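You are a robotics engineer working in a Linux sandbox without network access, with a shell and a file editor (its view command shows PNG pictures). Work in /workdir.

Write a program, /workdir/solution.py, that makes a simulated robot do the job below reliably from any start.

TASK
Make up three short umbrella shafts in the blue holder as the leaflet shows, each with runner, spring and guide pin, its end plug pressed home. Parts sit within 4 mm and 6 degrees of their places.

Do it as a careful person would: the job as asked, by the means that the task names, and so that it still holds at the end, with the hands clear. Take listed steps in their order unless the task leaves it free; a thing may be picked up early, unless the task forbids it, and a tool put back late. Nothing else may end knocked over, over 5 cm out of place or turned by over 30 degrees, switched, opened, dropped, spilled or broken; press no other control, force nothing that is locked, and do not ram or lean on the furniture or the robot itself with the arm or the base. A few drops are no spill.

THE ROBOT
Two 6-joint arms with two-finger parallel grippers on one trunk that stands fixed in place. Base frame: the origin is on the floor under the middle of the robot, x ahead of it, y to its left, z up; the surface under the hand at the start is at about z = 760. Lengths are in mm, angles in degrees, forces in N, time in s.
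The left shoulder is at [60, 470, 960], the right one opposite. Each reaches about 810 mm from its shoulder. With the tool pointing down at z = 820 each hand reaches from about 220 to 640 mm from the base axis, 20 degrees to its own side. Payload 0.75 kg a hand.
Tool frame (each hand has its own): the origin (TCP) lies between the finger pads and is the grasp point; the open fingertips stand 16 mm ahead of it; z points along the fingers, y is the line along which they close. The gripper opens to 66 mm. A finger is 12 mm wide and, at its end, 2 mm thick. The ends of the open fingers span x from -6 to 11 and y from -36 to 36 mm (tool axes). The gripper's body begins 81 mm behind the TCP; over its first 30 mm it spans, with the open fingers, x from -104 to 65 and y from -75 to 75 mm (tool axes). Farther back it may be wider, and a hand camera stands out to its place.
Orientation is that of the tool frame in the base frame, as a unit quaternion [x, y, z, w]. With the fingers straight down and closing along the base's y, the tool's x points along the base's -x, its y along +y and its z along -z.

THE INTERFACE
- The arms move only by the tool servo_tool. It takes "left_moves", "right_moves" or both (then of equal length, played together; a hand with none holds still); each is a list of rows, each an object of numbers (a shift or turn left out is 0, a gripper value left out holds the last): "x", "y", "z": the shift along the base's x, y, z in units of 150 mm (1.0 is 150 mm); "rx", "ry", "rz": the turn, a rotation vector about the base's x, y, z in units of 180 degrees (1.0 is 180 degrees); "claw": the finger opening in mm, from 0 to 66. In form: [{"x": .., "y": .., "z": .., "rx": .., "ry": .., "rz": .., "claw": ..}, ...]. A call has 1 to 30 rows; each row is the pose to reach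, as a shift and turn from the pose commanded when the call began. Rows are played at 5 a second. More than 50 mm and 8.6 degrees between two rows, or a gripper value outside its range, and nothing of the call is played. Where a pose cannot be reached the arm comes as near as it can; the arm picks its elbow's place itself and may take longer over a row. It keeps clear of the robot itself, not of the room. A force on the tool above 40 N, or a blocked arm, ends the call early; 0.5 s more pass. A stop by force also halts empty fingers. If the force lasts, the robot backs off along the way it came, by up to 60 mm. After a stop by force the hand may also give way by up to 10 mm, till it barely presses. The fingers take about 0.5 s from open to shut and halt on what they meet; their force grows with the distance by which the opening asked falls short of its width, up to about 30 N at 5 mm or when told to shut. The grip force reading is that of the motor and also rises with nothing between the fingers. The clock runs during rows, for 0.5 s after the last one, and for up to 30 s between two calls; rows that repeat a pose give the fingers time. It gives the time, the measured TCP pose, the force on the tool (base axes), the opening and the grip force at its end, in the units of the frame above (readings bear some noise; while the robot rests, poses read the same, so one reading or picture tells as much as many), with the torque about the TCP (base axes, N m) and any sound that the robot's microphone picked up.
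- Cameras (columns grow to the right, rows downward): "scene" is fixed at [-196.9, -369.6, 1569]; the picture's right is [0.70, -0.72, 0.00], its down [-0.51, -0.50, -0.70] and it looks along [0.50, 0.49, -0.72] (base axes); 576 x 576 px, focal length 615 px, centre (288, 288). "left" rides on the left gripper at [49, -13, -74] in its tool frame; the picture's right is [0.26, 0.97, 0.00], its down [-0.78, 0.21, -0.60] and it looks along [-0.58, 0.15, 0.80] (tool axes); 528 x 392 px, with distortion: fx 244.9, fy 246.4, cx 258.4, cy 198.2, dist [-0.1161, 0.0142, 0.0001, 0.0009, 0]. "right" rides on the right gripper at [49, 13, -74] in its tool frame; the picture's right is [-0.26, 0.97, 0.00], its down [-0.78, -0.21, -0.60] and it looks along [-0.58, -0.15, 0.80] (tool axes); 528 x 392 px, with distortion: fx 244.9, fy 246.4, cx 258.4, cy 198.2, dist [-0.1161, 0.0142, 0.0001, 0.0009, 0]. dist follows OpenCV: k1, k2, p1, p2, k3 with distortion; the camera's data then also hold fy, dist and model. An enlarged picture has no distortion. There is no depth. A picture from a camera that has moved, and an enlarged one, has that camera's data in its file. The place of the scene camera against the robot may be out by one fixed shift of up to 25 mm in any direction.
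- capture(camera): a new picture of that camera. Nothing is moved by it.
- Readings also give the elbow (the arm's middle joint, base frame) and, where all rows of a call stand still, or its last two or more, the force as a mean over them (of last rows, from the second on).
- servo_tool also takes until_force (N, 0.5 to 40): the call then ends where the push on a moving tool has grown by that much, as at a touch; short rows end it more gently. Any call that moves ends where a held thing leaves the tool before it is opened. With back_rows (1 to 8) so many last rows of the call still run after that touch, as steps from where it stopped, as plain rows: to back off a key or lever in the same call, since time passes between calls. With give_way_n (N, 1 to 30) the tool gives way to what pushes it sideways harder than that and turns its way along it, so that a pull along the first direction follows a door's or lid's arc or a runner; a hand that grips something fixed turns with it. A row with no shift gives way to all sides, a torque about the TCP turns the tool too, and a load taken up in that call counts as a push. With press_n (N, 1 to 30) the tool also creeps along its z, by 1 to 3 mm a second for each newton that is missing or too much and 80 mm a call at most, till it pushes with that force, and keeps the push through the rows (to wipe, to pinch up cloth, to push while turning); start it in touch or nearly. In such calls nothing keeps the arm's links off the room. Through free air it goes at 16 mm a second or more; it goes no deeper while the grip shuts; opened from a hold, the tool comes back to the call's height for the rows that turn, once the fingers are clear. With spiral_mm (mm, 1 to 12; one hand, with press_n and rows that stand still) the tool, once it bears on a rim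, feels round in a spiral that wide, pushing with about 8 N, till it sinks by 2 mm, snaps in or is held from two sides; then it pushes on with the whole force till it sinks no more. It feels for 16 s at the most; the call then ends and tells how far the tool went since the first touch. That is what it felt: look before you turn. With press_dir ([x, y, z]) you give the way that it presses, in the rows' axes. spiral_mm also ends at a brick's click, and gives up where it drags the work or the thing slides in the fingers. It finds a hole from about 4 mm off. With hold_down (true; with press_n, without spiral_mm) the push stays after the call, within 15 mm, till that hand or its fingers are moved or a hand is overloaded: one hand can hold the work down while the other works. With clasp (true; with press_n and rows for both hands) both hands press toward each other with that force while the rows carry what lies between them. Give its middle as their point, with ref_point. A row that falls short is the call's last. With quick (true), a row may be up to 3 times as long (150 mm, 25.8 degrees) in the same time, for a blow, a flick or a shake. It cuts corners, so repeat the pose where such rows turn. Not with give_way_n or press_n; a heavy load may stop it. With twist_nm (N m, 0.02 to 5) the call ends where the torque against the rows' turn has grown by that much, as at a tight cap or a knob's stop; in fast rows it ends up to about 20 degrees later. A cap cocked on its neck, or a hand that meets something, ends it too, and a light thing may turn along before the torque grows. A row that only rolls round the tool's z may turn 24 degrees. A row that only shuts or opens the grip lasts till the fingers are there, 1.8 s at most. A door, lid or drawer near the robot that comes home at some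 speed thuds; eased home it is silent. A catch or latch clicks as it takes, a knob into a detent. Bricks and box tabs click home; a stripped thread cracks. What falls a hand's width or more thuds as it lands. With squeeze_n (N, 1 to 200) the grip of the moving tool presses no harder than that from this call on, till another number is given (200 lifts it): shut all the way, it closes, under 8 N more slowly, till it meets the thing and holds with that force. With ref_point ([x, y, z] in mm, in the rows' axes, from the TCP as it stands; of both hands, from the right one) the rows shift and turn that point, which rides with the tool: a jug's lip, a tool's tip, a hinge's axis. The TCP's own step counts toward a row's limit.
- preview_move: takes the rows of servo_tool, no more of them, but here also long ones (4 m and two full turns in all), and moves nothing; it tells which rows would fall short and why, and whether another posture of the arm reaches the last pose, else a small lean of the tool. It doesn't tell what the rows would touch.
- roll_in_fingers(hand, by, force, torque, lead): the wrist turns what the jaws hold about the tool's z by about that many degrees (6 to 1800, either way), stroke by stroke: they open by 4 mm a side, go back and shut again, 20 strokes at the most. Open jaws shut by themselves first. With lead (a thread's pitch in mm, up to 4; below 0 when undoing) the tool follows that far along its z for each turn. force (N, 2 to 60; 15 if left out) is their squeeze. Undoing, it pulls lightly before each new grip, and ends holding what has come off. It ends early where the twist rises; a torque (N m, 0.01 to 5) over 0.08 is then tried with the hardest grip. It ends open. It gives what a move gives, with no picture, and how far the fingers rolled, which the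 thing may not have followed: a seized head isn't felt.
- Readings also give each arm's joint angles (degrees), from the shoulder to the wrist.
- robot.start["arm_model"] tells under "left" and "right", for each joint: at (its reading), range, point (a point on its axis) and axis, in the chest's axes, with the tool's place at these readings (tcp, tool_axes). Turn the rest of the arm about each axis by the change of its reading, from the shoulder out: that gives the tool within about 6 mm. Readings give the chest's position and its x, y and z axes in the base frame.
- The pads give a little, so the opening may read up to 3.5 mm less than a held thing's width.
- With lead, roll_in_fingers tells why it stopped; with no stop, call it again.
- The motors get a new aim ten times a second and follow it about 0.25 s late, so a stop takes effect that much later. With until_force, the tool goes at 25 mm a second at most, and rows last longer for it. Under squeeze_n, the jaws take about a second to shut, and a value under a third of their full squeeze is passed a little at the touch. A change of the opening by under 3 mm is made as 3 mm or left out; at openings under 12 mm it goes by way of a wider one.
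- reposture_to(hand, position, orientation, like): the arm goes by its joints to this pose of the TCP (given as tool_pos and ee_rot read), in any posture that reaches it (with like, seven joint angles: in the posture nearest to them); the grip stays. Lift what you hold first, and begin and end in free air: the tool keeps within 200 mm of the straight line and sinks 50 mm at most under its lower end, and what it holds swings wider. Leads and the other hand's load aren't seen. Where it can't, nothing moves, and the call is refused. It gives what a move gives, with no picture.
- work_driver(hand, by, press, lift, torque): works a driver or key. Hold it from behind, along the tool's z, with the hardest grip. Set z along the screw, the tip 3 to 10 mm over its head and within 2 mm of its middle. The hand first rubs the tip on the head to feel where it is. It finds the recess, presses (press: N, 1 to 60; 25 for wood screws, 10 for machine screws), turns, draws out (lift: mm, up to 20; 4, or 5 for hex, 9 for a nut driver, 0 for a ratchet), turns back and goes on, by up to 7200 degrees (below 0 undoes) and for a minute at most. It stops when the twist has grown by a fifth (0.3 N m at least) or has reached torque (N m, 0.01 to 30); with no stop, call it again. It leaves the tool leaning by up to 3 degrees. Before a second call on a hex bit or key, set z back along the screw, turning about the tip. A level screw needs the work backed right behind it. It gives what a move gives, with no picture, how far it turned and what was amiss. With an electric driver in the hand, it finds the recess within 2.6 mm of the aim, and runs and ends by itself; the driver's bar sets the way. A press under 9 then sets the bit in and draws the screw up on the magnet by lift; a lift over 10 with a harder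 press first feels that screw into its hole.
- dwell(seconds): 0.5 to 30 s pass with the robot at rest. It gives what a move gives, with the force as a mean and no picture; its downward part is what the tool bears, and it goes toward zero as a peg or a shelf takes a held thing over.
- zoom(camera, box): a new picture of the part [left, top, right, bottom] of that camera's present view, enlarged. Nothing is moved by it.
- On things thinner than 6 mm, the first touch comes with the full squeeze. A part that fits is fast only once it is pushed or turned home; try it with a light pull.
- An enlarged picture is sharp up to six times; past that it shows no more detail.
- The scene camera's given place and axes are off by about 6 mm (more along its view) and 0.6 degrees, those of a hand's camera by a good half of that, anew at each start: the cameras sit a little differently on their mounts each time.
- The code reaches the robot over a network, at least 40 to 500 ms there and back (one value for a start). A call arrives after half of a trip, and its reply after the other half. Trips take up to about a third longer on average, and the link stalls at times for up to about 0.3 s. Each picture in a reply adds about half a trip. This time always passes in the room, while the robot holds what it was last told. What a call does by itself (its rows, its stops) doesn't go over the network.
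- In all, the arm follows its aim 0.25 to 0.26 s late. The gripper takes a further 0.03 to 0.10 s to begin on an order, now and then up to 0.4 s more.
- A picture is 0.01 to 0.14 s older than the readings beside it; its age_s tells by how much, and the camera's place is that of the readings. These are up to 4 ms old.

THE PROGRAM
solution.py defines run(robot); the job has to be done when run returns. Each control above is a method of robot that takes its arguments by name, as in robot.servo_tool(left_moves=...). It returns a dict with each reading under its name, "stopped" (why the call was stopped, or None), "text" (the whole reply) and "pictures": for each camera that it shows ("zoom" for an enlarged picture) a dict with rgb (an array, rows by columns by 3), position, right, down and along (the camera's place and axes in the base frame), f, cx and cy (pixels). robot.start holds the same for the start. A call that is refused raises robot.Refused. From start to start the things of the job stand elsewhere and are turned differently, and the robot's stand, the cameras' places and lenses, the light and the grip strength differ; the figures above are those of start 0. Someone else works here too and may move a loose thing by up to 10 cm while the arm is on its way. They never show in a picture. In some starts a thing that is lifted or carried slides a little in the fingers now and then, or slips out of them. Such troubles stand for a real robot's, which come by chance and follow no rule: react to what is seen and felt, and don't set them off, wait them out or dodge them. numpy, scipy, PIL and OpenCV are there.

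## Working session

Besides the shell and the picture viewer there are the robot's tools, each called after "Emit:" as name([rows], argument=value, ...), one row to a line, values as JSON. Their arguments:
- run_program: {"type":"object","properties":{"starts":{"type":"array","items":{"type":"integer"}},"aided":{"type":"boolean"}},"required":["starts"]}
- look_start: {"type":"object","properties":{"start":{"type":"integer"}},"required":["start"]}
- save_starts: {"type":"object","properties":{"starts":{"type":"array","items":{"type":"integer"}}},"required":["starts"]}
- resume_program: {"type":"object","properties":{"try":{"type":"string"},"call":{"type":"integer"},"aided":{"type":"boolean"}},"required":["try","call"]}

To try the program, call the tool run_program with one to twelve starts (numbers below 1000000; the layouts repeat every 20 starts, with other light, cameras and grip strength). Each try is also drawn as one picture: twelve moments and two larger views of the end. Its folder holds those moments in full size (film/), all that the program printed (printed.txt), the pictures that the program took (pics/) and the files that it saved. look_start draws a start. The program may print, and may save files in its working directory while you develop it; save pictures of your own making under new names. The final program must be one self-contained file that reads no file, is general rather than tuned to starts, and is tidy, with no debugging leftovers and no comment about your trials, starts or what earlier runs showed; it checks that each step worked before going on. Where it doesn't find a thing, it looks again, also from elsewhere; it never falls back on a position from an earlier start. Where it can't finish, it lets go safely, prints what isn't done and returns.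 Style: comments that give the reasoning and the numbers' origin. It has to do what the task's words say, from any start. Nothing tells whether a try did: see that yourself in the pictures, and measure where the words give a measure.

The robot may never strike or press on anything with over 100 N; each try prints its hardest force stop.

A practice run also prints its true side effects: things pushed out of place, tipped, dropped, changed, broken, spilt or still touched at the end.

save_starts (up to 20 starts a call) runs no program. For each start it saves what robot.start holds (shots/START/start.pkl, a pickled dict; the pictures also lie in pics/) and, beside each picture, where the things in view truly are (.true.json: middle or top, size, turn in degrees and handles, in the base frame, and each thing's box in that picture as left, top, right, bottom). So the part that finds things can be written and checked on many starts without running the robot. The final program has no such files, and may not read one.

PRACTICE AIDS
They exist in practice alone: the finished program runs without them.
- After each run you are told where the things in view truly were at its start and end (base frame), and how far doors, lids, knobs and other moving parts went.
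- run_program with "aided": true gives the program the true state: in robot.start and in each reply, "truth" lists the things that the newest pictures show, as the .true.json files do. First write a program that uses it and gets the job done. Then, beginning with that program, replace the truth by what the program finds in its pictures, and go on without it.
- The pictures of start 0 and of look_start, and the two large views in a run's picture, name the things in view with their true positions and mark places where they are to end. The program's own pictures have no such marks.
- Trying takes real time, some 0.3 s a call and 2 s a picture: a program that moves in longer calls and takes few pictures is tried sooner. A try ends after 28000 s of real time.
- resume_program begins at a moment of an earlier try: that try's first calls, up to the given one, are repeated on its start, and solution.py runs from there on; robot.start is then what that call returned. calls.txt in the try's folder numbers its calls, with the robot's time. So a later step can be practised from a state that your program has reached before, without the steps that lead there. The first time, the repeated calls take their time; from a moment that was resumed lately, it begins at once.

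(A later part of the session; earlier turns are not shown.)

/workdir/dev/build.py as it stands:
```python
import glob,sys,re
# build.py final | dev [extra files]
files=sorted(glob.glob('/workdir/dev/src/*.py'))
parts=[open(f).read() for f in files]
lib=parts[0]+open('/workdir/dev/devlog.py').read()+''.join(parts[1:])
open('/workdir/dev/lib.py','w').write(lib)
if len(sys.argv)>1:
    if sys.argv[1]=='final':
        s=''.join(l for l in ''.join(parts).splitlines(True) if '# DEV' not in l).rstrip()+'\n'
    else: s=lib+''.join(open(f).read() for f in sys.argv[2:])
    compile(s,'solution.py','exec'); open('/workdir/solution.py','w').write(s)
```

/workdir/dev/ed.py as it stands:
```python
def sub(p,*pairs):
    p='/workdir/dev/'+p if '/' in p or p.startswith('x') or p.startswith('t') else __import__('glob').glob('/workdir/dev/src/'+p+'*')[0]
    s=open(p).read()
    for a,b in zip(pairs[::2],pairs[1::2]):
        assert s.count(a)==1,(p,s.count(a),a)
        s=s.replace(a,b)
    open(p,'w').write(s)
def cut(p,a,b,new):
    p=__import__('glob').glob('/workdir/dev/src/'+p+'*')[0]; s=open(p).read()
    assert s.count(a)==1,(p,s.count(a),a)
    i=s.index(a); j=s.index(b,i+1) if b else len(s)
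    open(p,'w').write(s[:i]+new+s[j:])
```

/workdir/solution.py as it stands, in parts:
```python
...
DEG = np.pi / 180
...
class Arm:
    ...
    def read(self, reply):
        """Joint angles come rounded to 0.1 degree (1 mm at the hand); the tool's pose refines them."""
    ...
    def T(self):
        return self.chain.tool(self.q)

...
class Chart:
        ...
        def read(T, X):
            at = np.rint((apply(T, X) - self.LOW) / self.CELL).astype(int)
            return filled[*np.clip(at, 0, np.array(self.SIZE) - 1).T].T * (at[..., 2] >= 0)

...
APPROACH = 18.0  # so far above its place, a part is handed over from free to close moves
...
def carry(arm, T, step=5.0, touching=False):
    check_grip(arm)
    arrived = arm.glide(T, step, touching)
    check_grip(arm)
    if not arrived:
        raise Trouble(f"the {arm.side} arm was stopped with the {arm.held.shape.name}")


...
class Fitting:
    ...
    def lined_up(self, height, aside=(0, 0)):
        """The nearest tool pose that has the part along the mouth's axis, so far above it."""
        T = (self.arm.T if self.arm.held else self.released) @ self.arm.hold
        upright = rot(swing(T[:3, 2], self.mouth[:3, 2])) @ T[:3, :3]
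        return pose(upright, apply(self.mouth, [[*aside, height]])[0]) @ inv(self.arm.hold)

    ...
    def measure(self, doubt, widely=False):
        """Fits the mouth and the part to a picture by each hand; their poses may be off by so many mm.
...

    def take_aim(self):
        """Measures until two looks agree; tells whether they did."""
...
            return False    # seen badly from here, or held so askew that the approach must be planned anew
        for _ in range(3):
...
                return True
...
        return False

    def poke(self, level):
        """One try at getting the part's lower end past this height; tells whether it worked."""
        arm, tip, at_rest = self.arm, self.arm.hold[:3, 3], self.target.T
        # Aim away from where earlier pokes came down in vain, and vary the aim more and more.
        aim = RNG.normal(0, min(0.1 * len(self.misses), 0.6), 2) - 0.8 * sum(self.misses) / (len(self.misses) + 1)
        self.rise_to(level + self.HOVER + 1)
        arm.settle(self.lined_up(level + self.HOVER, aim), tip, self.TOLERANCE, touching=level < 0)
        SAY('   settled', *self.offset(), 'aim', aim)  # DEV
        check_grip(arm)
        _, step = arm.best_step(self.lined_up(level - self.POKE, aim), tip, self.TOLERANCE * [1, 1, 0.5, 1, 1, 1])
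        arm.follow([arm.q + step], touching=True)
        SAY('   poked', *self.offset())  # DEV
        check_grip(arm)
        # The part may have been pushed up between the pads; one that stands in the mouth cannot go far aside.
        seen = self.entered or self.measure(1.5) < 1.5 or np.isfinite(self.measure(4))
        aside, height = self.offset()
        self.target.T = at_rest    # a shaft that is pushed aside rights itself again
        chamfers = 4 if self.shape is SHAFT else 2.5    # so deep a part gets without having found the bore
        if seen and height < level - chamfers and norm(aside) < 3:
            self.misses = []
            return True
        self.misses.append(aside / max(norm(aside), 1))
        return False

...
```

View /tmp/a.png

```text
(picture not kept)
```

```bash
cd /workdir/dev; grep -n "objection" src/*.py | head; python3 - <<'E'
from ed import *
cut('60','    def take_aim(self)','    def poke(self','''    def take_aim(self):
        """Measures until two looks agree; tells whether they did."""
        hold, surprise = self.arm.hold, self.measure(4, widely=True)
        if np.isinf(surprise) or self.part.T[2, 2] < np.cos(9 * DEG):
            return False    # seen badly from here, or held so askew that the approach must be planned anew
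        for _ in range(3):
            # One look can be misled by the background, so the part stays as high as that look may be wrong by.
            carry(self.arm, self.lined_up(np.clip(surprise, 2 * self.HOVER, APPROACH)))
            surprise = self.measure(2.5)
            if surprise < 1.5:
                return True
        self.arm.hold = hold
        return False

''')
E
python3 build.py dev; python3 -c "import ast;ast.parse(open('/workdir/solution.py').read())"; grep -n "def take_aim" -A16 /workdir/solution.py
```

```text
src/20_arm.py:108:        self.claw, self.heard, self.objection = 66.0, "", ""
src/20_arm.py:187:            self.objection = reply["text"]
src/40_plan.py:185:            if "robot's body" not in self.objection:
1749:    def take_aim(self):
1750-        """Measures until two looks agree; tells whether they did."""
1751-        hold, surprise = self.arm.hold, self.measure(4, widely=True)
1752-        if np.isinf(surprise) or self.part.T[2, 2] < np.cos(9 * DEG):
1753-            return False    # seen badly from here, or held so askew that the approach must be planned anew
1754-        for _ in range(3):
1755-            # One look can be misled by the background, so the part stays as high as that look may be wrong by.
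1756-            carry(self.arm, self.lined_up(np.clip(surprise, 2 * self.HOVER, APPROACH)))
1757-            surprise = self.measure(2.5)
1758-            if surprise < 1.5:
1759-                return True
1760-        self.arm.hold = hold
1761-        return False
1762-
1763-    def poke(self, level):
1764-        """One try at getting the part's lower end past this height; tells whether it worked."""
1765-        arm, tip, at_rest = self.arm, self.arm.hold[:3, 3], self.target.T
```

Emit:
run_program(starts=[64,65,68,69,71,72,73,74,75,76,78,79])

```text
start 64: the program ran to its end; ended at 1771 s after 784 calls; force stops 0; side effects: none; picture: runs/028_start64/film.png
truly, at the start (base frame, mm): short shaft middle [322.0, 335.0, 780.0], turned -1.0 degrees; wide runner middle [317.0, 199.0, 776.0], turned 86.0 degrees; short spring middle [327.0, -117.0, 780.0], turned -5.0 degrees; white guide pin middle [459.0, -65.0, 790.0], turned -82.0 degrees; short shaft middle [359.0, 335.0, 780.0], turned -1.0 degrees; wide runner middle [393.0, 127.0, 776.0], turned -104.0 degrees; short spring middle [364.0, -120.0, 780.0], turned -5.0 degrees; white guide pin middle [465.0, -109.0, 790.0], turned -82.0 degrees; short shaft middle [396.0, 334.0, 780.0], turned -1.0 degrees; wide runner middle [406.0, 7.0, 776.0], turned 59.0 degrees; short spring middle [401.0, -123.0, 780.0], turned -5.0 degrees; white guide pin middle [472.0, -154.0, 790.0], turned -82.0 degrees; grey end plug middle [396.0, 217.0, 769.0], turned -46.0 degrees; grey end plug middle [337.0, 88.0, 778.0], turned -86.0 degrees; grey end plug middle [318.0, -22.0, 769.0], turned -131.0 degrees; wooden spring rest middle [364.0, -120.0, 771.0], turned -95.0 degrees
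truly, at the end (base frame, mm): short shaft middle [462.0, 10.0, 843.0], turned 25.0 degrees; wide runner middle [463.0, 149.0, 832.0], turned -95.0 degrees; short spring middle [462.0, 81.0, 836.0], turned -103.0 degrees; white guide pin middle [463.0, 11.0, 881.0], turned -91.0 degrees; short shaft middle [462.0, 80.0, 843.0], turned 34.0 degrees; wide runner middle [463.0, 10.0, 832.0], turned -121.0 degrees; short spring middle [462.0, 150.0, 836.0], turned -10.0 degrees; white guide pin middle [462.0, 81.0, 881.0], turned 11.0 degrees; short shaft middle [462.0, 149.0, 843.0], turned 40.0 degrees; wide runner middle [462.0, 80.0, 832.0], turned 56.0 degrees; short spring middle [463.0, 11.0, 836.0], turned 14.0 degrees; white guide pin middle [462.0, 150.0, 881.0], turned -13.0 degrees; grey end plug middle [462.0, 80.0, 920.0], turned 176.0 degrees; grey end plug middle [462.0, 149.0, 920.0], turned -129.0 degrees; grey end plug middle [462.0, 10.0, 920.0], turned 171.0 degrees; leaflet middle [537.0, 430.0, 893.0], turned -93.0 degrees
SOUND 469 heard: thud
SOUND 692 heard: snap
SOUND 734 heard: snap
SOUND 775 heard: snap
All three shafts are made up.

start 65: the program ran to its end; ended at 1704 s after 695 calls; force stops 0; side effects: none; picture: runs/028_start65/film.png
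truly, at the start (base frame, mm): short shaft middle [263.0, 260.0, 780.0], turned -2.0 degrees; wide runner middle [336.0, 83.0, 776.0], turned -52.0 degrees; short spring middle [280.0, -177.0, 780.0], turned 5.0 degrees; white guide pin middle [437.0, -111.0, 790.0], turned -90.0 degrees; short shaft middle [300.0, 259.0, 780.0], turned -2.0 degrees; wide runner middle [321.0, -5.0, 776.0], turned -107.0 degrees; short spring middle [316.0, -174.0, 780.0], turned 5.0 degrees; white guide pin middle [437.0, -156.0, 790.0], turned -90.0 degrees; short shaft middle [337.0, 257.0, 780.0], turned -2.0 degrees; wide runner middle [310.0, -57.0, 776.0], turned -30.0 degrees; short spring middle [353.0, -171.0, 780.0], turned 5.0 degrees; white guide pin middle [437.0, -201.0, 790.0], turned -90.0 degrees; grey end plug middle [258.0, 140.0, 778.0], turned -81.0 degrees; grey end plug middle [265.0, 95.0, 778.0], turned -81.0 degrees; grey end plug middle [240.0, -42.0, 769.0], turned 173.0 degrees; wooden spring rest middle [316.0, -174.0, 771.0], turned -85.0 degrees
truly, at the end (base frame, mm): short shaft middle [412.0, 30.0, 843.0], turned 27.0 degrees; wide runner middle [412.0, -40.0, 832.0], turned 68.0 degrees; white guide pin middle [412.0, 100.0, 881.0], turned 174.0 degrees; short shaft middle [412.0, -40.0, 843.0], turned 17.0 degrees; wide runner middle [413.0, 29.0, 832.0], turned -100.0 degrees; white guide pin middle [413.0, 29.0, 881.0], turned 106.0 degrees; short shaft middle [412.0, 100.0, 843.0], turned 30.0 degrees; wide runner middle [412.0, 99.0, 832.0], turned -26.0 degrees; short spring middle [413.0, 29.0, 836.0], turned -69.0 degrees; grey end plug middle [412.0, -40.0, 920.0], turned 58.0 degrees; grey end plug middle [412.0, 30.0, 920.0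], turned -73.0 degrees; grey end plug middle [412.0, 100.0, 920.0], turned 170.0 degrees; leaflet middle [494.0, 369.0, 893.0], turned -92.0 degrees; wooden shaft rest middle [301.0, 259.0, 771.0], turned -92.0 degrees; umbrella shaft middle [561.0, -300.0, 778.0], turned -78.0 degrees; umbrella shaft middle [579.0, -312.0, 779.0], turned -80.0 degrees
SOUND 605 heard: snap
SOUND 640 heard: snap
SOUND 687 heard: snap
All three shafts are made up.

start 68: the program ran to its end; ended at 1561 s after 666 calls; force stops 0; side effects: none; picture: runs/028_start68/film.png
truly, at the start (base frame, mm): short shaft middle [269.0, 296.0, 780.0], turned -1.0 degrees; wide runner middle [342.0, 80.0, 776.0], turned -179.0 degrees; short spring middle [253.0, -203.0, 780.0], turned 1.0 degrees; white guide pin middle [426.0, -143.0, 790.0], turned -102.0 degrees; short shaft middle [306.0, 296.0, 780.0], turned -1.0 degrees; wide runner middle [336.0, 33.0, 776.0], turned -91.0 degrees; short spring middle [290.0, -202.0, 780.0], turned 1.0 degrees; white guide pin middle [417.0, -187.0, 790.0], turned -102.0 degrees; short shaft middle [343.0, 295.0, 780.0], turned -1.0 degrees; wide runner middle [333.0, -23.0, 776.0], turned 119.0 degrees; short spring middle [327.0, -201.0, 780.0], turned 1.0 degrees; white guide pin middle [408.0, -231.0, 790.0], turned -102.0 degrees; grey end plug middle [350.0, 185.0, 769.0], turned 15.0 degrees; grey end plug middle [261.0, 66.0, 778.0], turned -93.0 degrees; grey end plug middle [340.0, -81.0, 769.0], turned 178.0 degrees; wooden plug block middle [261.0, 66.0, 768.0], turned -93.0 degrees
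truly, at the end (base frame, mm): short shaft middle [413.0, 30.0, 843.0], turned 30.0 degrees; wide runner middle [412.0, 100.0, 832.0], turned 172.0 degrees; white guide pin middle [412.0, 100.0, 881.0], turned 173.0 degrees; short shaft middle [412.0, -41.0, 843.0], turned 18.0 degrees; wide runner middle [413.0, 30.0, 832.0], turned -95.0 degrees; short spring middle [411.0, -40.0, 836.0], turned -26.0 degrees; white guide pin middle [412.0, -40.0, 881.0], turned 65.0 degrees; short shaft middle [412.0, 100.0, 843.0], turned 29.0 degrees; wide runner middle [411.0, -40.0, 832.0], turned 54.0 degrees; short spring middle [412.0, 30.0, 836.0], turned -18.0 degrees; white guide pin middle [412.0, 30.0, 881.0], turned 71.0 degrees; grey end plug middle [412.0, -41.0, 920.0], turned 166.0 degrees; grey end plug middle [412.0, 100.0, 920.0], turned 45.0 degrees; grey end plug middle [413.0, 30.0, 920.0], turned -169.0 degrees; leaflet middle [493.0, 370.0, 893.0], turned -90.0 degrees; wooden shaft rest middle [306.0, 296.0, 771.0], turned -91.0 degrees
SOUND 370 heard: thud
SOUND 582 heard: snap
SOUND 619 heard: snap
SOUND 657 heard: snap
All three shafts are made up.

start 69: the program ran to its end; ended at 1695 s after 755 calls; force stops 0; side effects: none; picture: runs/028_start69/film.png
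truly, at the start (base frame, mm): short shaft middle [332.0, 278.0, 780.0], turned 1.0 degrees; wide runner middle [389.0, 59.0, 776.0], turned 29.0 degrees; short spring middle [327.0, -205.0, 780.0], turned 20.0 degrees; white guide pin middle [469.0, -167.0, 790.0], turned -93.0 degrees; short shaft middle [369.0, 278.0, 780.0], turned 1.0 degrees; wide runner middle [404.0, 135.0, 776.0], turned -172.0 degrees; short spring middle [362.0, -193.0, 780.0], turned 20.0 degrees; white guide pin middle [467.0, -212.0, 790.0], turned -93.0 degrees; short shaft middle [406.0, 279.0, 780.0], turned 1.0 degrees; wide runner middle [383.0, -26.0, 776.0], turned 118.0 degrees; short spring middle [397.0, -180.0, 780.0], turned 20.0 degrees; white guide pin middle [464.0, -257.0, 790.0], turned -93.0 degrees; grey end plug middle [315.0, 137.0, 769.0], turned -165.0 degrees; grey end plug middle [322.0, 30.0, 778.0], turned -90.0 degrees; grey end plug middle [294.0, -68.0, 769.0], turned -145.0 degrees; wooden spring rest middle [362.0, -193.0, 771.0], turned -70.0 degrees
truly, at the end (base frame, mm): short shaft middle [462.0, -40.0, 843.0], turned 16.0 degrees; wide runner middle [461.0, 100.0, 832.0], turned 27.0 degrees; white guide pin middle [462.0, 30.0, 881.0], turned -44.0 degrees; short shaft middle [462.0, 30.0, 843.0], turned 28.0 degrees; wide runner middle [462.0, 30.0, 832.0], turned 135.0 degrees; short spring middle [463.0, 30.0, 836.0], turned -12.0 degrees; white guide pin middle [461.0, 100.0, 881.0], turned -144.0 degrees; short shaft middle [462.0, 100.0, 843.0], turned 26.0 degrees; wide runner middle [462.0, -40.0, 832.0], turned 126.0 degrees; short spring middle [461.0, -40.0, 836.0], turned 9.0 degrees; grey end plug middle [462.0, -40.0, 920.0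], turned 175.0 degrees; grey end plug middle [462.0, 100.0, 920.0], turned -97.0 degrees; grey end plug middle [462.0, 30.0, 920.0], turned 164.0 degrees; leaflet middle [543.0, 385.0, 893.0], turned -90.0 degrees; wooden shaft rest middle [369.0, 278.0, 771.0], turned -89.0 degrees; wooden guide block middle [465.0, -212.0, 772.0], turned -93.0 degrees
Trying again: the runner is not where it was last seen.
SOUND 426 heard: thud
SOUND 504 heard: thud
STOP None ["right hand out of reach, approached as far as the arm can: row 1 (row 1: the arm would meet the robot's body; short by 4.0 mm and 0.0 degrees)"]
Trying again: the right arm was stopped with the end plug.
SOUND 673 heard: snap
SOUND 709 heard: snap
SOUND 746 heard: snap
All three shafts are made up.

start 71: the program ran to its end; ended at 1957 s after 792 calls; force stops 0; side effects: none; picture: runs/028_start71/film.png
truly, at the start (base frame, mm): short shaft middle [332.0, 341.0, 780.0], turned 5.0 degrees; wide runner middle [501.0, 171.0, 776.0], turned -24.0 degrees; short spring middle [311.0, -108.0, 780.0], turned 1.0 degrees; white guide pin middle [449.0, -93.0, 790.0], turned -84.0 degrees; short shaft middle [369.0, 345.0, 780.0], turned 5.0 degrees; wide runner middle [341.0, 57.0, 776.0], turned -121.0 degrees; short spring middle [348.0, -107.0, 780.0], turned 1.0 degrees; white guide pin middle [454.0, -138.0, 790.0], turned -84.0 degrees; short shaft middle [405.0, 348.0, 780.0], turned 5.0 degrees; wide runner middle [458.0, -37.0, 776.0], turned 90.0 degrees; short spring middle [385.0, -106.0, 780.0], turned 1.0 degrees; white guide pin middle [458.0, -183.0, 790.0], turned -84.0 degrees; grey end plug middle [339.0, 156.0, 769.0], turned -103.0 degrees; grey end plug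 middle [401.0, 180.0, 778.0], turned -88.0 degrees; grey end plug middle [337.0, 7.0, 769.0], turned 107.0 degrees; leaflet middle [543.0, 435.0, 893.0], turned -90.0 degrees
truly, at the end (base frame, mm): short shaft middle [462.0, 80.0, 843.0], turned -13.0 degrees; wide runner middle [462.0, 9.0, 832.0], turned -51.0 degrees; short shaft middle [462.0, 10.0, 843.0], turned 29.0 degrees; wide runner middle [461.0, 81.0, 832.0], turned -129.0 degrees; short shaft middle [462.0, 150.0, 843.0], turned 30.0 degrees; wide runner middle [462.0, 149.0, 832.0], turned 98.0 degrees; grey end plug middle [462.0, 80.0, 920.0], turned 176.0 degrees; grey end plug middle [462.0, 150.0, 920.0], turned -107.0 degrees; grey end plug middle [462.0, 10.0, 920.0], turned -166.0 degrees; leaflet middle [543.0, 435.0, 893.0], turned -90.0 degrees; wooden shaft rest middle [368.0, 345.0, 771.0], turned -85.0 degrees; wooden plug block middle [401.0, 180.0, 768.0], turned -88.0 degrees; wooden guide block middle [455.0, -138.0, 772.0], turned -83.0 degrees; umbrella shaft middle [611.0, -250.0, 778.0], turned -78.0 degrees; umbrella shaft middle [629.0, -262.0, 779.0], turned -80.0 degrees; wooden spring rest middle [348.0, -107.0, 771.0], turned -89.0 degrees
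STOP stopped in row 9 (left hand): the held thing left the tool; the commanded pose is now the measured one []
Trying again: the shaft slipped out of the fingers.
SOUND 474 heard: thud
SOUND 523 heard: thud
SOUND 563 heard: thud
SOUND 699 heard: snap
SOUND 743 heard: snap
SOUND 783 heard: snap
All three shafts are made up.

start 72: the program ran to its end; ended at 2213 s after 810 calls; force stops 0; side effects: none; picture: runs/028_start72/film.png
truly, at the start (base frame, mm): short shaft middle [266.0, 170.0, 780.0], turned -2.0 degrees; wide runner middle [341.0, 45.0, 776.0], turned 73.0 degrees; short spring middle [286.0, -259.0, 780.0], turned 0.0 degrees; white guide pin middle [407.0, -259.0, 790.0], turned -89.0 degrees; short shaft middle [303.0, 169.0, 780.0], turned -2.0 degrees; wide runner middle [235.0, 30.0, 776.0], turned 30.0 degrees; short spring middle [323.0, -259.0, 780.0], turned 0.0 degrees; white guide pin middle [408.0, -304.0, 790.0], turned -89.0 degrees; short shaft middle [340.0, 168.0, 780.0], turned -2.0 degrees; wide runner middle [351.0, -113.0, 776.0], turned -78.0 degrees; short spring middle [360.0, -259.0, 780.0], turned 0.0 degrees; white guide pin middle [409.0, -349.0, 790.0], turned -89.0 degrees; grey end plug middle [414.0, 59.0, 769.0], turned 93.0 degrees; grey end plug middle [318.0, -62.0, 769.0], turned -137.0 degrees; grey end plug middle [300.0, -168.0, 769.0], turned -94.0 degrees; wooden spring rest middle [323.0, -259.0, 771.0], turned -90.0 degrees
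truly, at the end (base frame, mm): short shaft middle [412.0, -70.0, 843.0], turned 14.0 degrees; wide runner middle [412.0, 0.0, 832.0], turned 59.0 degrees; short spring middle [413.0, -140.0, 836.0], turned 128.0 degrees; white guide pin middle [412.0, -70.0, 881.0], turned 60.0 degrees; short shaft middle [412.0, -141.0, 843.0], turned -10.0 degrees; wide runner middle [412.0, -71.0, 832.0], turned -128.0 degrees; short spring middle [412.0, -70.0, 836.0], turned -11.0 degrees; white guide pin middle [412.0, -140.0, 881.0], turned 42.0 degrees; short shaft middle [412.0, 0.0, 843.0], turned 24.0 degrees; wide runner middle [412.0, -140.0, 832.0], turned 61.0 degrees; short spring middle [412.0, -1.0, 836.0], turned 13.0 degrees; grey end plug middle [412.0, -70.0, 920.0], turned 82.0 degrees; grey end plug middle [412.0, -141.0, 920.0], turned 122.0 degrees; grey end plug middle [412.0, 0.0, 920.0], turned 158.0 degrees; leaflet middle [482.0, 291.0, 893.0], turned -92.0 degrees; wooden guide block middle [408.0, -303.0, 772.0], turned -89.0 degrees
SOUND 385 heard: thud
SOUND 428 heard: thud
SOUND 464 heard: thud
SOUND 621 heard: snap
SOUND 688 heard: snap
STOP None ["left hand out of reach, approached as far as the arm can: row 1 (row 1: the arm would meet the robot's body; short by 6.0 mm and 0.0 degrees)"]
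STOP None ["left hand out of reach, approached as far as the arm can: row 1 (row 1: the arm would meet the robot's body; short by 9.0 mm and 0.0 degrees)"]
STOP None ["left hand out of reach, approached as far as the arm can: row 1 (row 1: the arm would meet the robot's body; short by 45.0 mm and 3.0 degrees)"]
STOP None ["left hand out of reach, approached as far as the arm can: row 1 (row 1: the arm would meet the robot's body; short by 44.0 mm and 3.0 degrees)"]
STOP None ["left hand out of reach, approached as far as the arm can: row 1 (row 1: the arm would meet the robot's body; short by 46.0 mm and 3.0 degrees)"]
STOP None ["left hand out of reach, approached as far as the arm can: row 1 (row 1: the arm would meet the robot's body; short by 45.0 mm and 3.0 degrees)"]
STOP None ["left hand out of reach, approached as far as the arm can: row 1 (row 1: the arm would meet the robot's body; short by 23.0 mm and 2.0 degrees)"]
Trying again: the fingers did not close on the end plug.
STOP None ["left hand out of reach, approached as far as the arm can: row 3 (row 3: the arm would meet the robot's body; short by 6.0 mm and 0.0 degrees)"]
STOP None ["left hand out of reach, approached as far as the arm can: row 11 (row 11: the arm would meet the robot's body; short by 5.0 mm and 0.0 degrees)"]
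STOP None ["left hand out of reach, approached as far as the arm can: row 1 (row 1: the arm would meet the robot's body; short by 7.0 mm and 1.0 degrees)"]
STOP None ["left hand out of reach, approached as far as the arm can: row 1 (row 1: the arm would meet the robot's body; short by 12.0 mm and 2.0 degrees)"]
STOP None ["left hand out of reach, approached as far as the arm can: row 1 (row 1: the arm would meet the robot's body; short by 10.0 mm and 1.0 degrees)"]
STOP None ["left hand out of reach, approached as far as the arm can: row 1 (row 1: the arm would meet the robot's body; short by 5.0 mm and 0.0 degrees)"]
Trying again: the left arm was stopped with the end plug.
SOUND 801 heard: snap
All three shafts are made up.

start 73: the program ran to its end; ended at 1867 s after 795 calls; force stops 0; side effects: none; picture: runs/028_start73/film.png
truly, at the start (base frame, mm): short shaft middle [311.0, 348.0, 780.0], turned 10.0 degrees; wide runner middle [391.0, 237.0, 776.0], turned -16.0 degrees; short spring middle [323.0, -76.0, 780.0], turned -8.0 degrees; white guide pin middle [453.0, -17.0, 790.0], turned -82.0 degrees; short shaft middle [348.0, 354.0, 780.0], turned 10.0 degrees; wide runner middle [396.0, 125.0, 776.0], turned -103.0 degrees; short spring middle [360.0, -81.0, 780.0], turned -8.0 degrees; white guide pin middle [459.0, -61.0, 790.0], turned -82.0 degrees; short shaft middle [384.0, 361.0, 780.0], turned 10.0 degrees; wide runner middle [330.0, 29.0, 776.0], turned -91.0 degrees; short spring middle [396.0, -86.0, 780.0], turned -8.0 degrees; white guide pin middle [466.0, -106.0, 790.0], turned -82.0 degrees; grey end plug middle [340.0, 234.0, 769.0], turned -142.0 degrees; grey end plug middle [328.0, 133.0, 778.0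], turned -80.0 degrees; grey end plug middle [390.0, 17.0, 769.0], turned -52.0 degrees; wooden shaft rest middle [348.0, 354.0, 771.0], turned -80.0 degrees
truly, at the end (base frame, mm): short shaft middle [462.0, 60.0, 843.0], turned 37.0 degrees; wide runner middle [462.0, 130.0, 832.0], turned -56.0 degrees; short spring middle [462.0, 59.0, 836.0], turned -53.0 degrees; white guide pin middle [461.0, 60.0, 881.0], turned -85.0 degrees; short shaft middle [462.0, 200.0, 843.0], turned 34.0 degrees; wide runner middle [461.0, 60.0, 832.0], turned -143.0 degrees; short spring middle [462.0, 129.0, 836.0], turned -8.0 degrees; white guide pin middle [462.0, 130.0, 881.0], turned -54.0 degrees; short shaft middle [462.0, 130.0, 843.0], turned 34.0 degrees; wide runner middle [463.0, 200.0, 832.0], turned -101.0 degrees; short spring middle [461.0, 200.0, 836.0], turned -7.0 degrees; white guide pin middle [462.0, 200.0, 881.0], turned -22.0 degrees; grey end plug middle [462.0, 60.0, 920.0], turned 175.0 degrees; grey end plug middle [462.0, 200.0, 920.0], turned -64.0 degrees; grey end plug middle [462.0, 130.0, 920.0], turned 177.0 degrees; leaflet middle [535.0, 479.0, 893.0], turned -88.0 degrees
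SOUND 711 heard: snap
SOUND 749 heard: snap
SOUND 786 heard: snap
All three shafts are made up.

start 74: the program ran to its end; ended at 8 s after 3 calls; force stops 0; side effects: none; picture: runs/028_start74/film.png
truly, at the start (base frame, mm): short shaft middle [323.0, 292.0, 780.0], turned 7.0 degrees; wide runner middle [392.0, 168.0, 776.0], turned 73.0 degrees; short spring middle [306.0, -167.0, 780.0], turned 0.0 degrees; white guide pin middle [485.0, -69.0, 790.0], turned -100.0 degrees; short shaft middle [360.0, 297.0, 780.0], turned 7.0 degrees; wide runner middle [387.0, 100.0, 776.0], turned -77.0 degrees; short spring middle [343.0, -167.0, 780.0], turned 0.0 degrees; white guide pin middle [477.0, -113.0, 790.0], turned -100.0 degrees; short shaft middle [397.0, 301.0, 780.0], turned 7.0 degrees; wide runner middle [369.0, 38.0, 776.0], turned 137.0 degrees; short spring middle [380.0, -167.0, 780.0], turned 0.0 degrees; white guide pin middle [469.0, -157.0, 790.0], turned -100.0 degrees; grey end plug middle [315.0, 167.0, 769.0], turned -171.0 degrees; grey end plug middle [312.0, 70.0, 778.0], turned -93.0 degrees; grey end plug middle [319.0, -42.0, 769.0], turned -144.0 degrees; wooden spring rest middle [343.0, -167.0, 771.0], turned -90.0 degrees
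truly, at the end (base frame, mm): short shaft middle [323.0, 292.0, 780.0], turned 7.0 degrees; wide runner middle [392.0, 168.0, 776.0], turned 73.0 degrees; short spring middle [306.0, -167.0, 780.0], turned 0.0 degrees; white guide pin middle [485.0, -69.0, 790.0], turned -100.0 degrees; short shaft middle [360.0, 297.0, 780.0], turned 7.0 degrees; wide runner middle [387.0, 100.0, 776.0], turned -77.0 degrees; short spring middle [343.0, -167.0, 780.0], turned 0.0 degrees; white guide pin middle [477.0, -113.0, 790.0], turned -100.0 degrees; short shaft middle [397.0, 301.0, 780.0], turned 7.0 degrees; wide runner middle [369.0, 38.0, 776.0], turned 137.0 degrees; short spring middle [380.0, -167.0, 780.0], turned 0.0 degrees; white guide pin middle [469.0, -157.0, 790.0], turned -100.0 degrees; grey end plug middle [315.0, 167.0, 769.0], turned -171.0 degrees; grey end plug middle [312.0, 70.0, 778.0], turned -93.0 degrees; grey end plug middle [319.0, -42.0, 769.0], turned -144.0 degrees; leaflet middle [543.0, 430.0, 893.0], turned -89.0 degrees
Stopped: no room for the right hand's camera.
Not done: shaft 1, shaft 2, shaft 3, runner 1, runner 2, runner 3, spring 1, spring 2, spring 3, guide pin 1, guide pin 2, guide pin 3, end plug 1, end plug 2, end plug 3.

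start 75: the program ran to its end; ended at 81 s after 26 calls; force stops 0; side effects: none; picture: runs/028_start75/film.png
truly, at the start (base frame, mm): short shaft middle [312.0, 198.0, 780.0], turned -6.0 degrees; wide runner middle [393.0, 47.0, 776.0], turned -52.0 degrees; short spring middle [307.0, -291.0, 780.0], turned -6.0 degrees; white guide pin middle [466.0, -246.0, 790.0], turned -88.0 degrees; short shaft middle [349.0, 194.0, 780.0], turned -6.0 degrees; wide runner middle [386.0, -95.0, 776.0], turned -95.0 degrees; short spring middle [344.0, -295.0, 780.0], turned -6.0 degrees; white guide pin middle [468.0, -290.0, 790.0], turned -88.0 degrees; short shaft middle [386.0, 190.0, 780.0], turned -6.0 degrees; wide runner middle [390.0, -156.0, 776.0], turned -1.0 degrees; short spring middle [381.0, -300.0, 780.0], turned -6.0 degrees; white guide pin middle [469.0, -335.0, 790.0], turned -88.0 degrees; grey end plug middle [306.0, 33.0, 769.0], turned 144.0 degrees; grey end plug middle [322.0, -70.0, 778.0], turned -90.0 degrees; grey end plug middle [315.0, -186.0, 769.0], turned -178.0 degrees; wooden plug block middle [322.0, -70.0, 768.0], turned -90.0 degrees
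truly, at the end (base frame, mm): short shaft middle [312.0, 198.0, 780.0], turned -6.0 degrees; wide runner middle [393.0, 47.0, 776.0], turned -52.0 degrees; short spring middle [307.0, -291.0, 780.0], turned -6.0 degrees; white guide pin middle [466.0, -246.0, 790.0], turned -88.0 degrees; short shaft middle [349.0, 194.0, 780.0], turned -6.0 degrees; wide runner middle [386.0, -95.0, 776.0], turned -95.0 degrees; short spring middle [344.0, -295.0, 780.0], turned -6.0 degrees; white guide pin middle [468.0, -290.0, 790.0], turned -88.0 degrees; short shaft middle [386.0, 190.0, 780.0], turned -6.0 degrees; wide runner middle [390.0, -156.0, 776.0], turned -1.0 degrees; short spring middle [381.0, -300.0, 780.0], turned -6.0 degrees; white guide pin middle [469.0, -335.0, 790.0], turned -88.0 degrees; grey end plug middle [306.0, 33.0, 769.0], turned 144.0 degrees; grey end plug middle [322.0, -70.0, 778.0], turned -90.0 degrees; grey end plug middle [315.0, -186.0, 769.0], turned -178.0 degrees; leaflet middle [543.0, 289.0, 893.0], turned -89.0 degrees
Stopped: no room for the left hand's camera.
Not done: shaft 1, shaft 2, shaft 3, runner 1, runner 2, runner 3, spring 1, spring 2, spring 3, guide pin 1, guide pin 2, guide pin 3, end plug 1, end plug 2, end plug 3.

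start 76: the program ran to its end; ended at 1770 s after 666 calls; force stops 0; side effects: none; picture: runs/028_start76/film.png
truly, at the start (base frame, mm): short shaft middle [256.0, 293.0, 780.0], turned -4.0 degrees; wide runner middle [307.0, 138.0, 776.0], turned -170.0 degrees; short spring middle [276.0, -140.0, 780.0], turned -13.0 degrees; white guide pin middle [432.0, -91.0, 790.0], turned -95.0 degrees; short shaft middle [293.0, 291.0, 780.0], turned -4.0 degrees; wide runner middle [313.0, 3.0, 776.0], turned -57.0 degrees; short spring middle [312.0, -148.0, 780.0], turned -13.0 degrees; white guide pin middle [428.0, -136.0, 790.0], turned -95.0 degrees; short shaft middle [329.0, 288.0, 780.0], turned -4.0 degrees; wide runner middle [370.0, -41.0, 776.0], turned -171.0 degrees; short spring middle [348.0, -156.0, 780.0], turned -13.0 degrees; white guide pin middle [424.0, -181.0, 790.0], turned -95.0 degrees; grey end plug middle [253.0, 110.0, 778.0], turned -93.0 degrees; grey end plug middle [251.0, 65.0, 778.0], turned -93.0 degrees; grey end plug middle [249.0, 20.0, 778.0], turned -93.0 degrees; wooden spring rest middle [312.0, -148.0, 771.0], turned -103.0 degrees
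truly, at the end (base frame, mm): short shaft middle [412.0, 10.0, 843.0], turned 27.0 degrees; wide runner middle [412.0, 10.0, 832.0], turned 176.0 degrees; short spring middle [412.0, 10.0, 836.0], turned -26.0 degrees; white guide pin middle [412.0, 150.0, 881.0], turned -12.0 degrees; short shaft middle [412.0, 80.0, 843.0], turned 26.0 degrees; wide runner middle [412.0, 150.0, 832.0], turned -63.0 degrees; short spring middle [412.0, 80.0, 836.0], turned -21.0 degrees; white guide pin middle [412.0, 80.0, 881.0], turned -32.0 degrees; short shaft middle [412.0, 150.0, 843.0], turned 31.0 degrees; wide runner middle [412.0, 81.0, 832.0], turned -161.0 degrees; short spring middle [413.0, 149.0, 836.0], turned 76.0 degrees; white guide pin middle [412.0, 10.0, 881.0], turned 108.0 degrees; grey end plug middle [412.0, 80.0, 920.0], turned 45.0 degrees; grey end plug middle [412.0, 150.0, 920.0], turned 43.0 degrees; grey end plug middle [412.0, 10.0, 920.0], turned 118.0 degrees; leaflet middle [488.0, 423.0, 893.0], turned -89.0 degrees
SOUND 371 heard: thud
SOUND 583 heard: snap
SOUND 621 heard: snap
SOUND 657 heard: snap
All three shafts are made up.

start 78: the program ran to its end; ended at 1701 s after 754 calls; force stops 0; side effects: none; picture: runs/028_start78/film.png
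truly, at the start (base frame, mm): short shaft middle [312.0, 327.0, 780.0], turned 0.0 degrees; wide runner middle [388.0, 197.0, 776.0], turned -87.0 degrees; short spring middle [328.0, -162.0, 780.0], turned -4.0 degrees; white guide pin middle [477.0, -81.0, 790.0], turned -86.0 degrees; short shaft middle [349.0, 327.0, 780.0], turned 0.0 degrees; wide runner middle [384.0, 148.0, 776.0], turned -110.0 degrees; short spring middle [365.0, -165.0, 780.0], turned -4.0 degrees; white guide pin middle [480.0, -126.0, 790.0], turned -86.0 degrees; short shaft middle [386.0, 327.0, 780.0], turned 0.0 degrees; wide runner middle [380.0, 27.0, 776.0], turned -109.0 degrees; short spring middle [402.0, -167.0, 780.0], turned -4.0 degrees; white guide pin middle [483.0, -171.0, 790.0], turned -86.0 degrees; grey end plug middle [337.0, 205.0, 769.0], turned 140.0 degrees; grey end plug middle [329.0, 38.0, 778.0], turned -88.0 degrees; grey end plug middle [391.0, -57.0, 769.0], turned -173.0 degrees; wooden plug block middle [329.0, 38.0, 768.0], turned -88.0 degrees
truly, at the end (base frame, mm): short shaft middle [462.0, 10.0, 843.0], turned 28.0 degrees; wide runner middle [463.0, 150.0, 832.0], turned -112.0 degrees; short spring middle [461.0, 81.0, 836.0], turned -13.0 degrees; short shaft middle [462.0, 80.0, 843.0], turned 34.0 degrees; wide runner middle [462.0, 9.0, 832.0], turned 163.0 degrees; short spring middle [462.0, 10.0, 836.0], turned -23.0 degrees; short shaft middle [462.0, 150.0, 843.0], turned 37.0 degrees; wide runner middle [462.0, 81.0, 832.0], turned -122.0 degrees; short spring middle [463.0, 150.0, 836.0], turned -7.0 degrees; white guide pin middle [462.0, 10.0, 881.0], turned -65.0 degrees; grey end plug middle [463.0, 150.0, 920.0],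 turned 177.0 degrees; grey end plug middle [462.0, 80.0, 920.0], turned -91.0 degrees; grey end plug middle [462.0, 10.0, 920.0], turned -166.0 degrees; leaflet middle [530.0, 436.0, 893.0], turned -89.0 degrees; wooden shaft rest middle [349.0, 327.0, 771.0], turned -90.0 degrees; wooden spring rest middle [365.0, -165.0, 771.0], turned -94.0 degrees
STOP stopped in row 9 (left hand): the held thing left the tool; the commanded pose is now the measured one []
Trying again: the shaft slipped out of the fingers.
SOUND 664 heard: snap
SOUND 705 heard: snap
SOUND 745 heard: snap
All three shafts are made up.

start 79: the program ran to its end; ended at 1926 s after 785 calls; force stops 0; side effects: none; picture: runs/028_start79/film.png
truly, at the start (base frame, mm): short shaft middle [247.0, 199.0, 780.0], turned -2.0 degrees; wide runner middle [316.0, 88.0, 776.0], turned -92.0 degrees; short spring middle [277.0, -186.0, 780.0], turned 5.0 degrees; white guide pin middle [424.0, -130.0, 790.0], turned -85.0 degrees; short shaft middle [284.0, 197.0, 780.0], turned -2.0 degrees; wide runner middle [337.0, 30.0, 776.0], turned -90.0 degrees; short spring middle [314.0, -183.0, 780.0], turned 5.0 degrees; white guide pin middle [427.0, -175.0, 790.0], turned -85.0 degrees; short shaft middle [321.0, 196.0, 780.0], turned -2.0 degrees; wide runner middle [340.0, -45.0, 776.0], turned -98.0 degrees; short spring middle [351.0, -180.0, 780.0], turned 5.0 degrees; white guide pin middle [431.0, -219.0, 790.0], turned -85.0 degrees; grey end plug middle [364.0, 116.0, 769.0], turned 169.0 degrees; grey end plug middle [274.0, -26.0, 778.0], turned -102.0 degrees; grey end plug middle [357.0, -78.0, 769.0], turned -167.0 degrees; wooden spring rest middle [314.0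, -183.0, 771.0], turned -85.0 degrees
truly, at the end (base frame, mm): short shaft middle [412.0, 100.0, 843.0], turned 34.0 degrees; wide runner middle [412.0, 100.0, 832.0], turned -103.0 degrees; short spring middle [413.0, 30.0, 836.0], turned 30.0 degrees; white guide pin middle [412.0, 100.0, 881.0], turned 168.0 degrees; short shaft middle [412.0, 29.0, 843.0], turned 26.0 degrees; wide runner middle [412.0, -40.0, 832.0], turned -84.0 degrees; short spring middle [412.0, 100.0, 836.0], turned 162.0 degrees; white guide pin middle [413.0, 29.0, 881.0], turned 110.0 degrees; short shaft middle [412.0, -40.0, 843.0], turned 17.0 degrees; wide runner middle [412.0, 29.0, 832.0], turned -92.0 degrees; short spring middle [412.0, -40.0, 836.0], turned -28.0 degrees; white guide pin middle [412.0, -40.0, 881.0], turned 79.0 degrees; grey end plug middle [412.0, -40.0, 920.0], turned -83.0 degrees; grey end plug middle [412.0, 29.0, 920.0], turned 132.0 degrees; grey end plug middle [412.0, 100.0, 920.0], turned 25.0 degrees; leaflet middle [493.0, 373.0, 893.0], turned -91.0 degrees
SOUND 425 heard: thud
SOUND 461 heard: thud
SOUND 653 heard: snap
SOUND 691 heard: snap
Trying again: the end plug is no longer where it was.
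Trying again: the end plug is not where it was last seen.
SOUND 776 heard: snap
All three shafts are made up.
```

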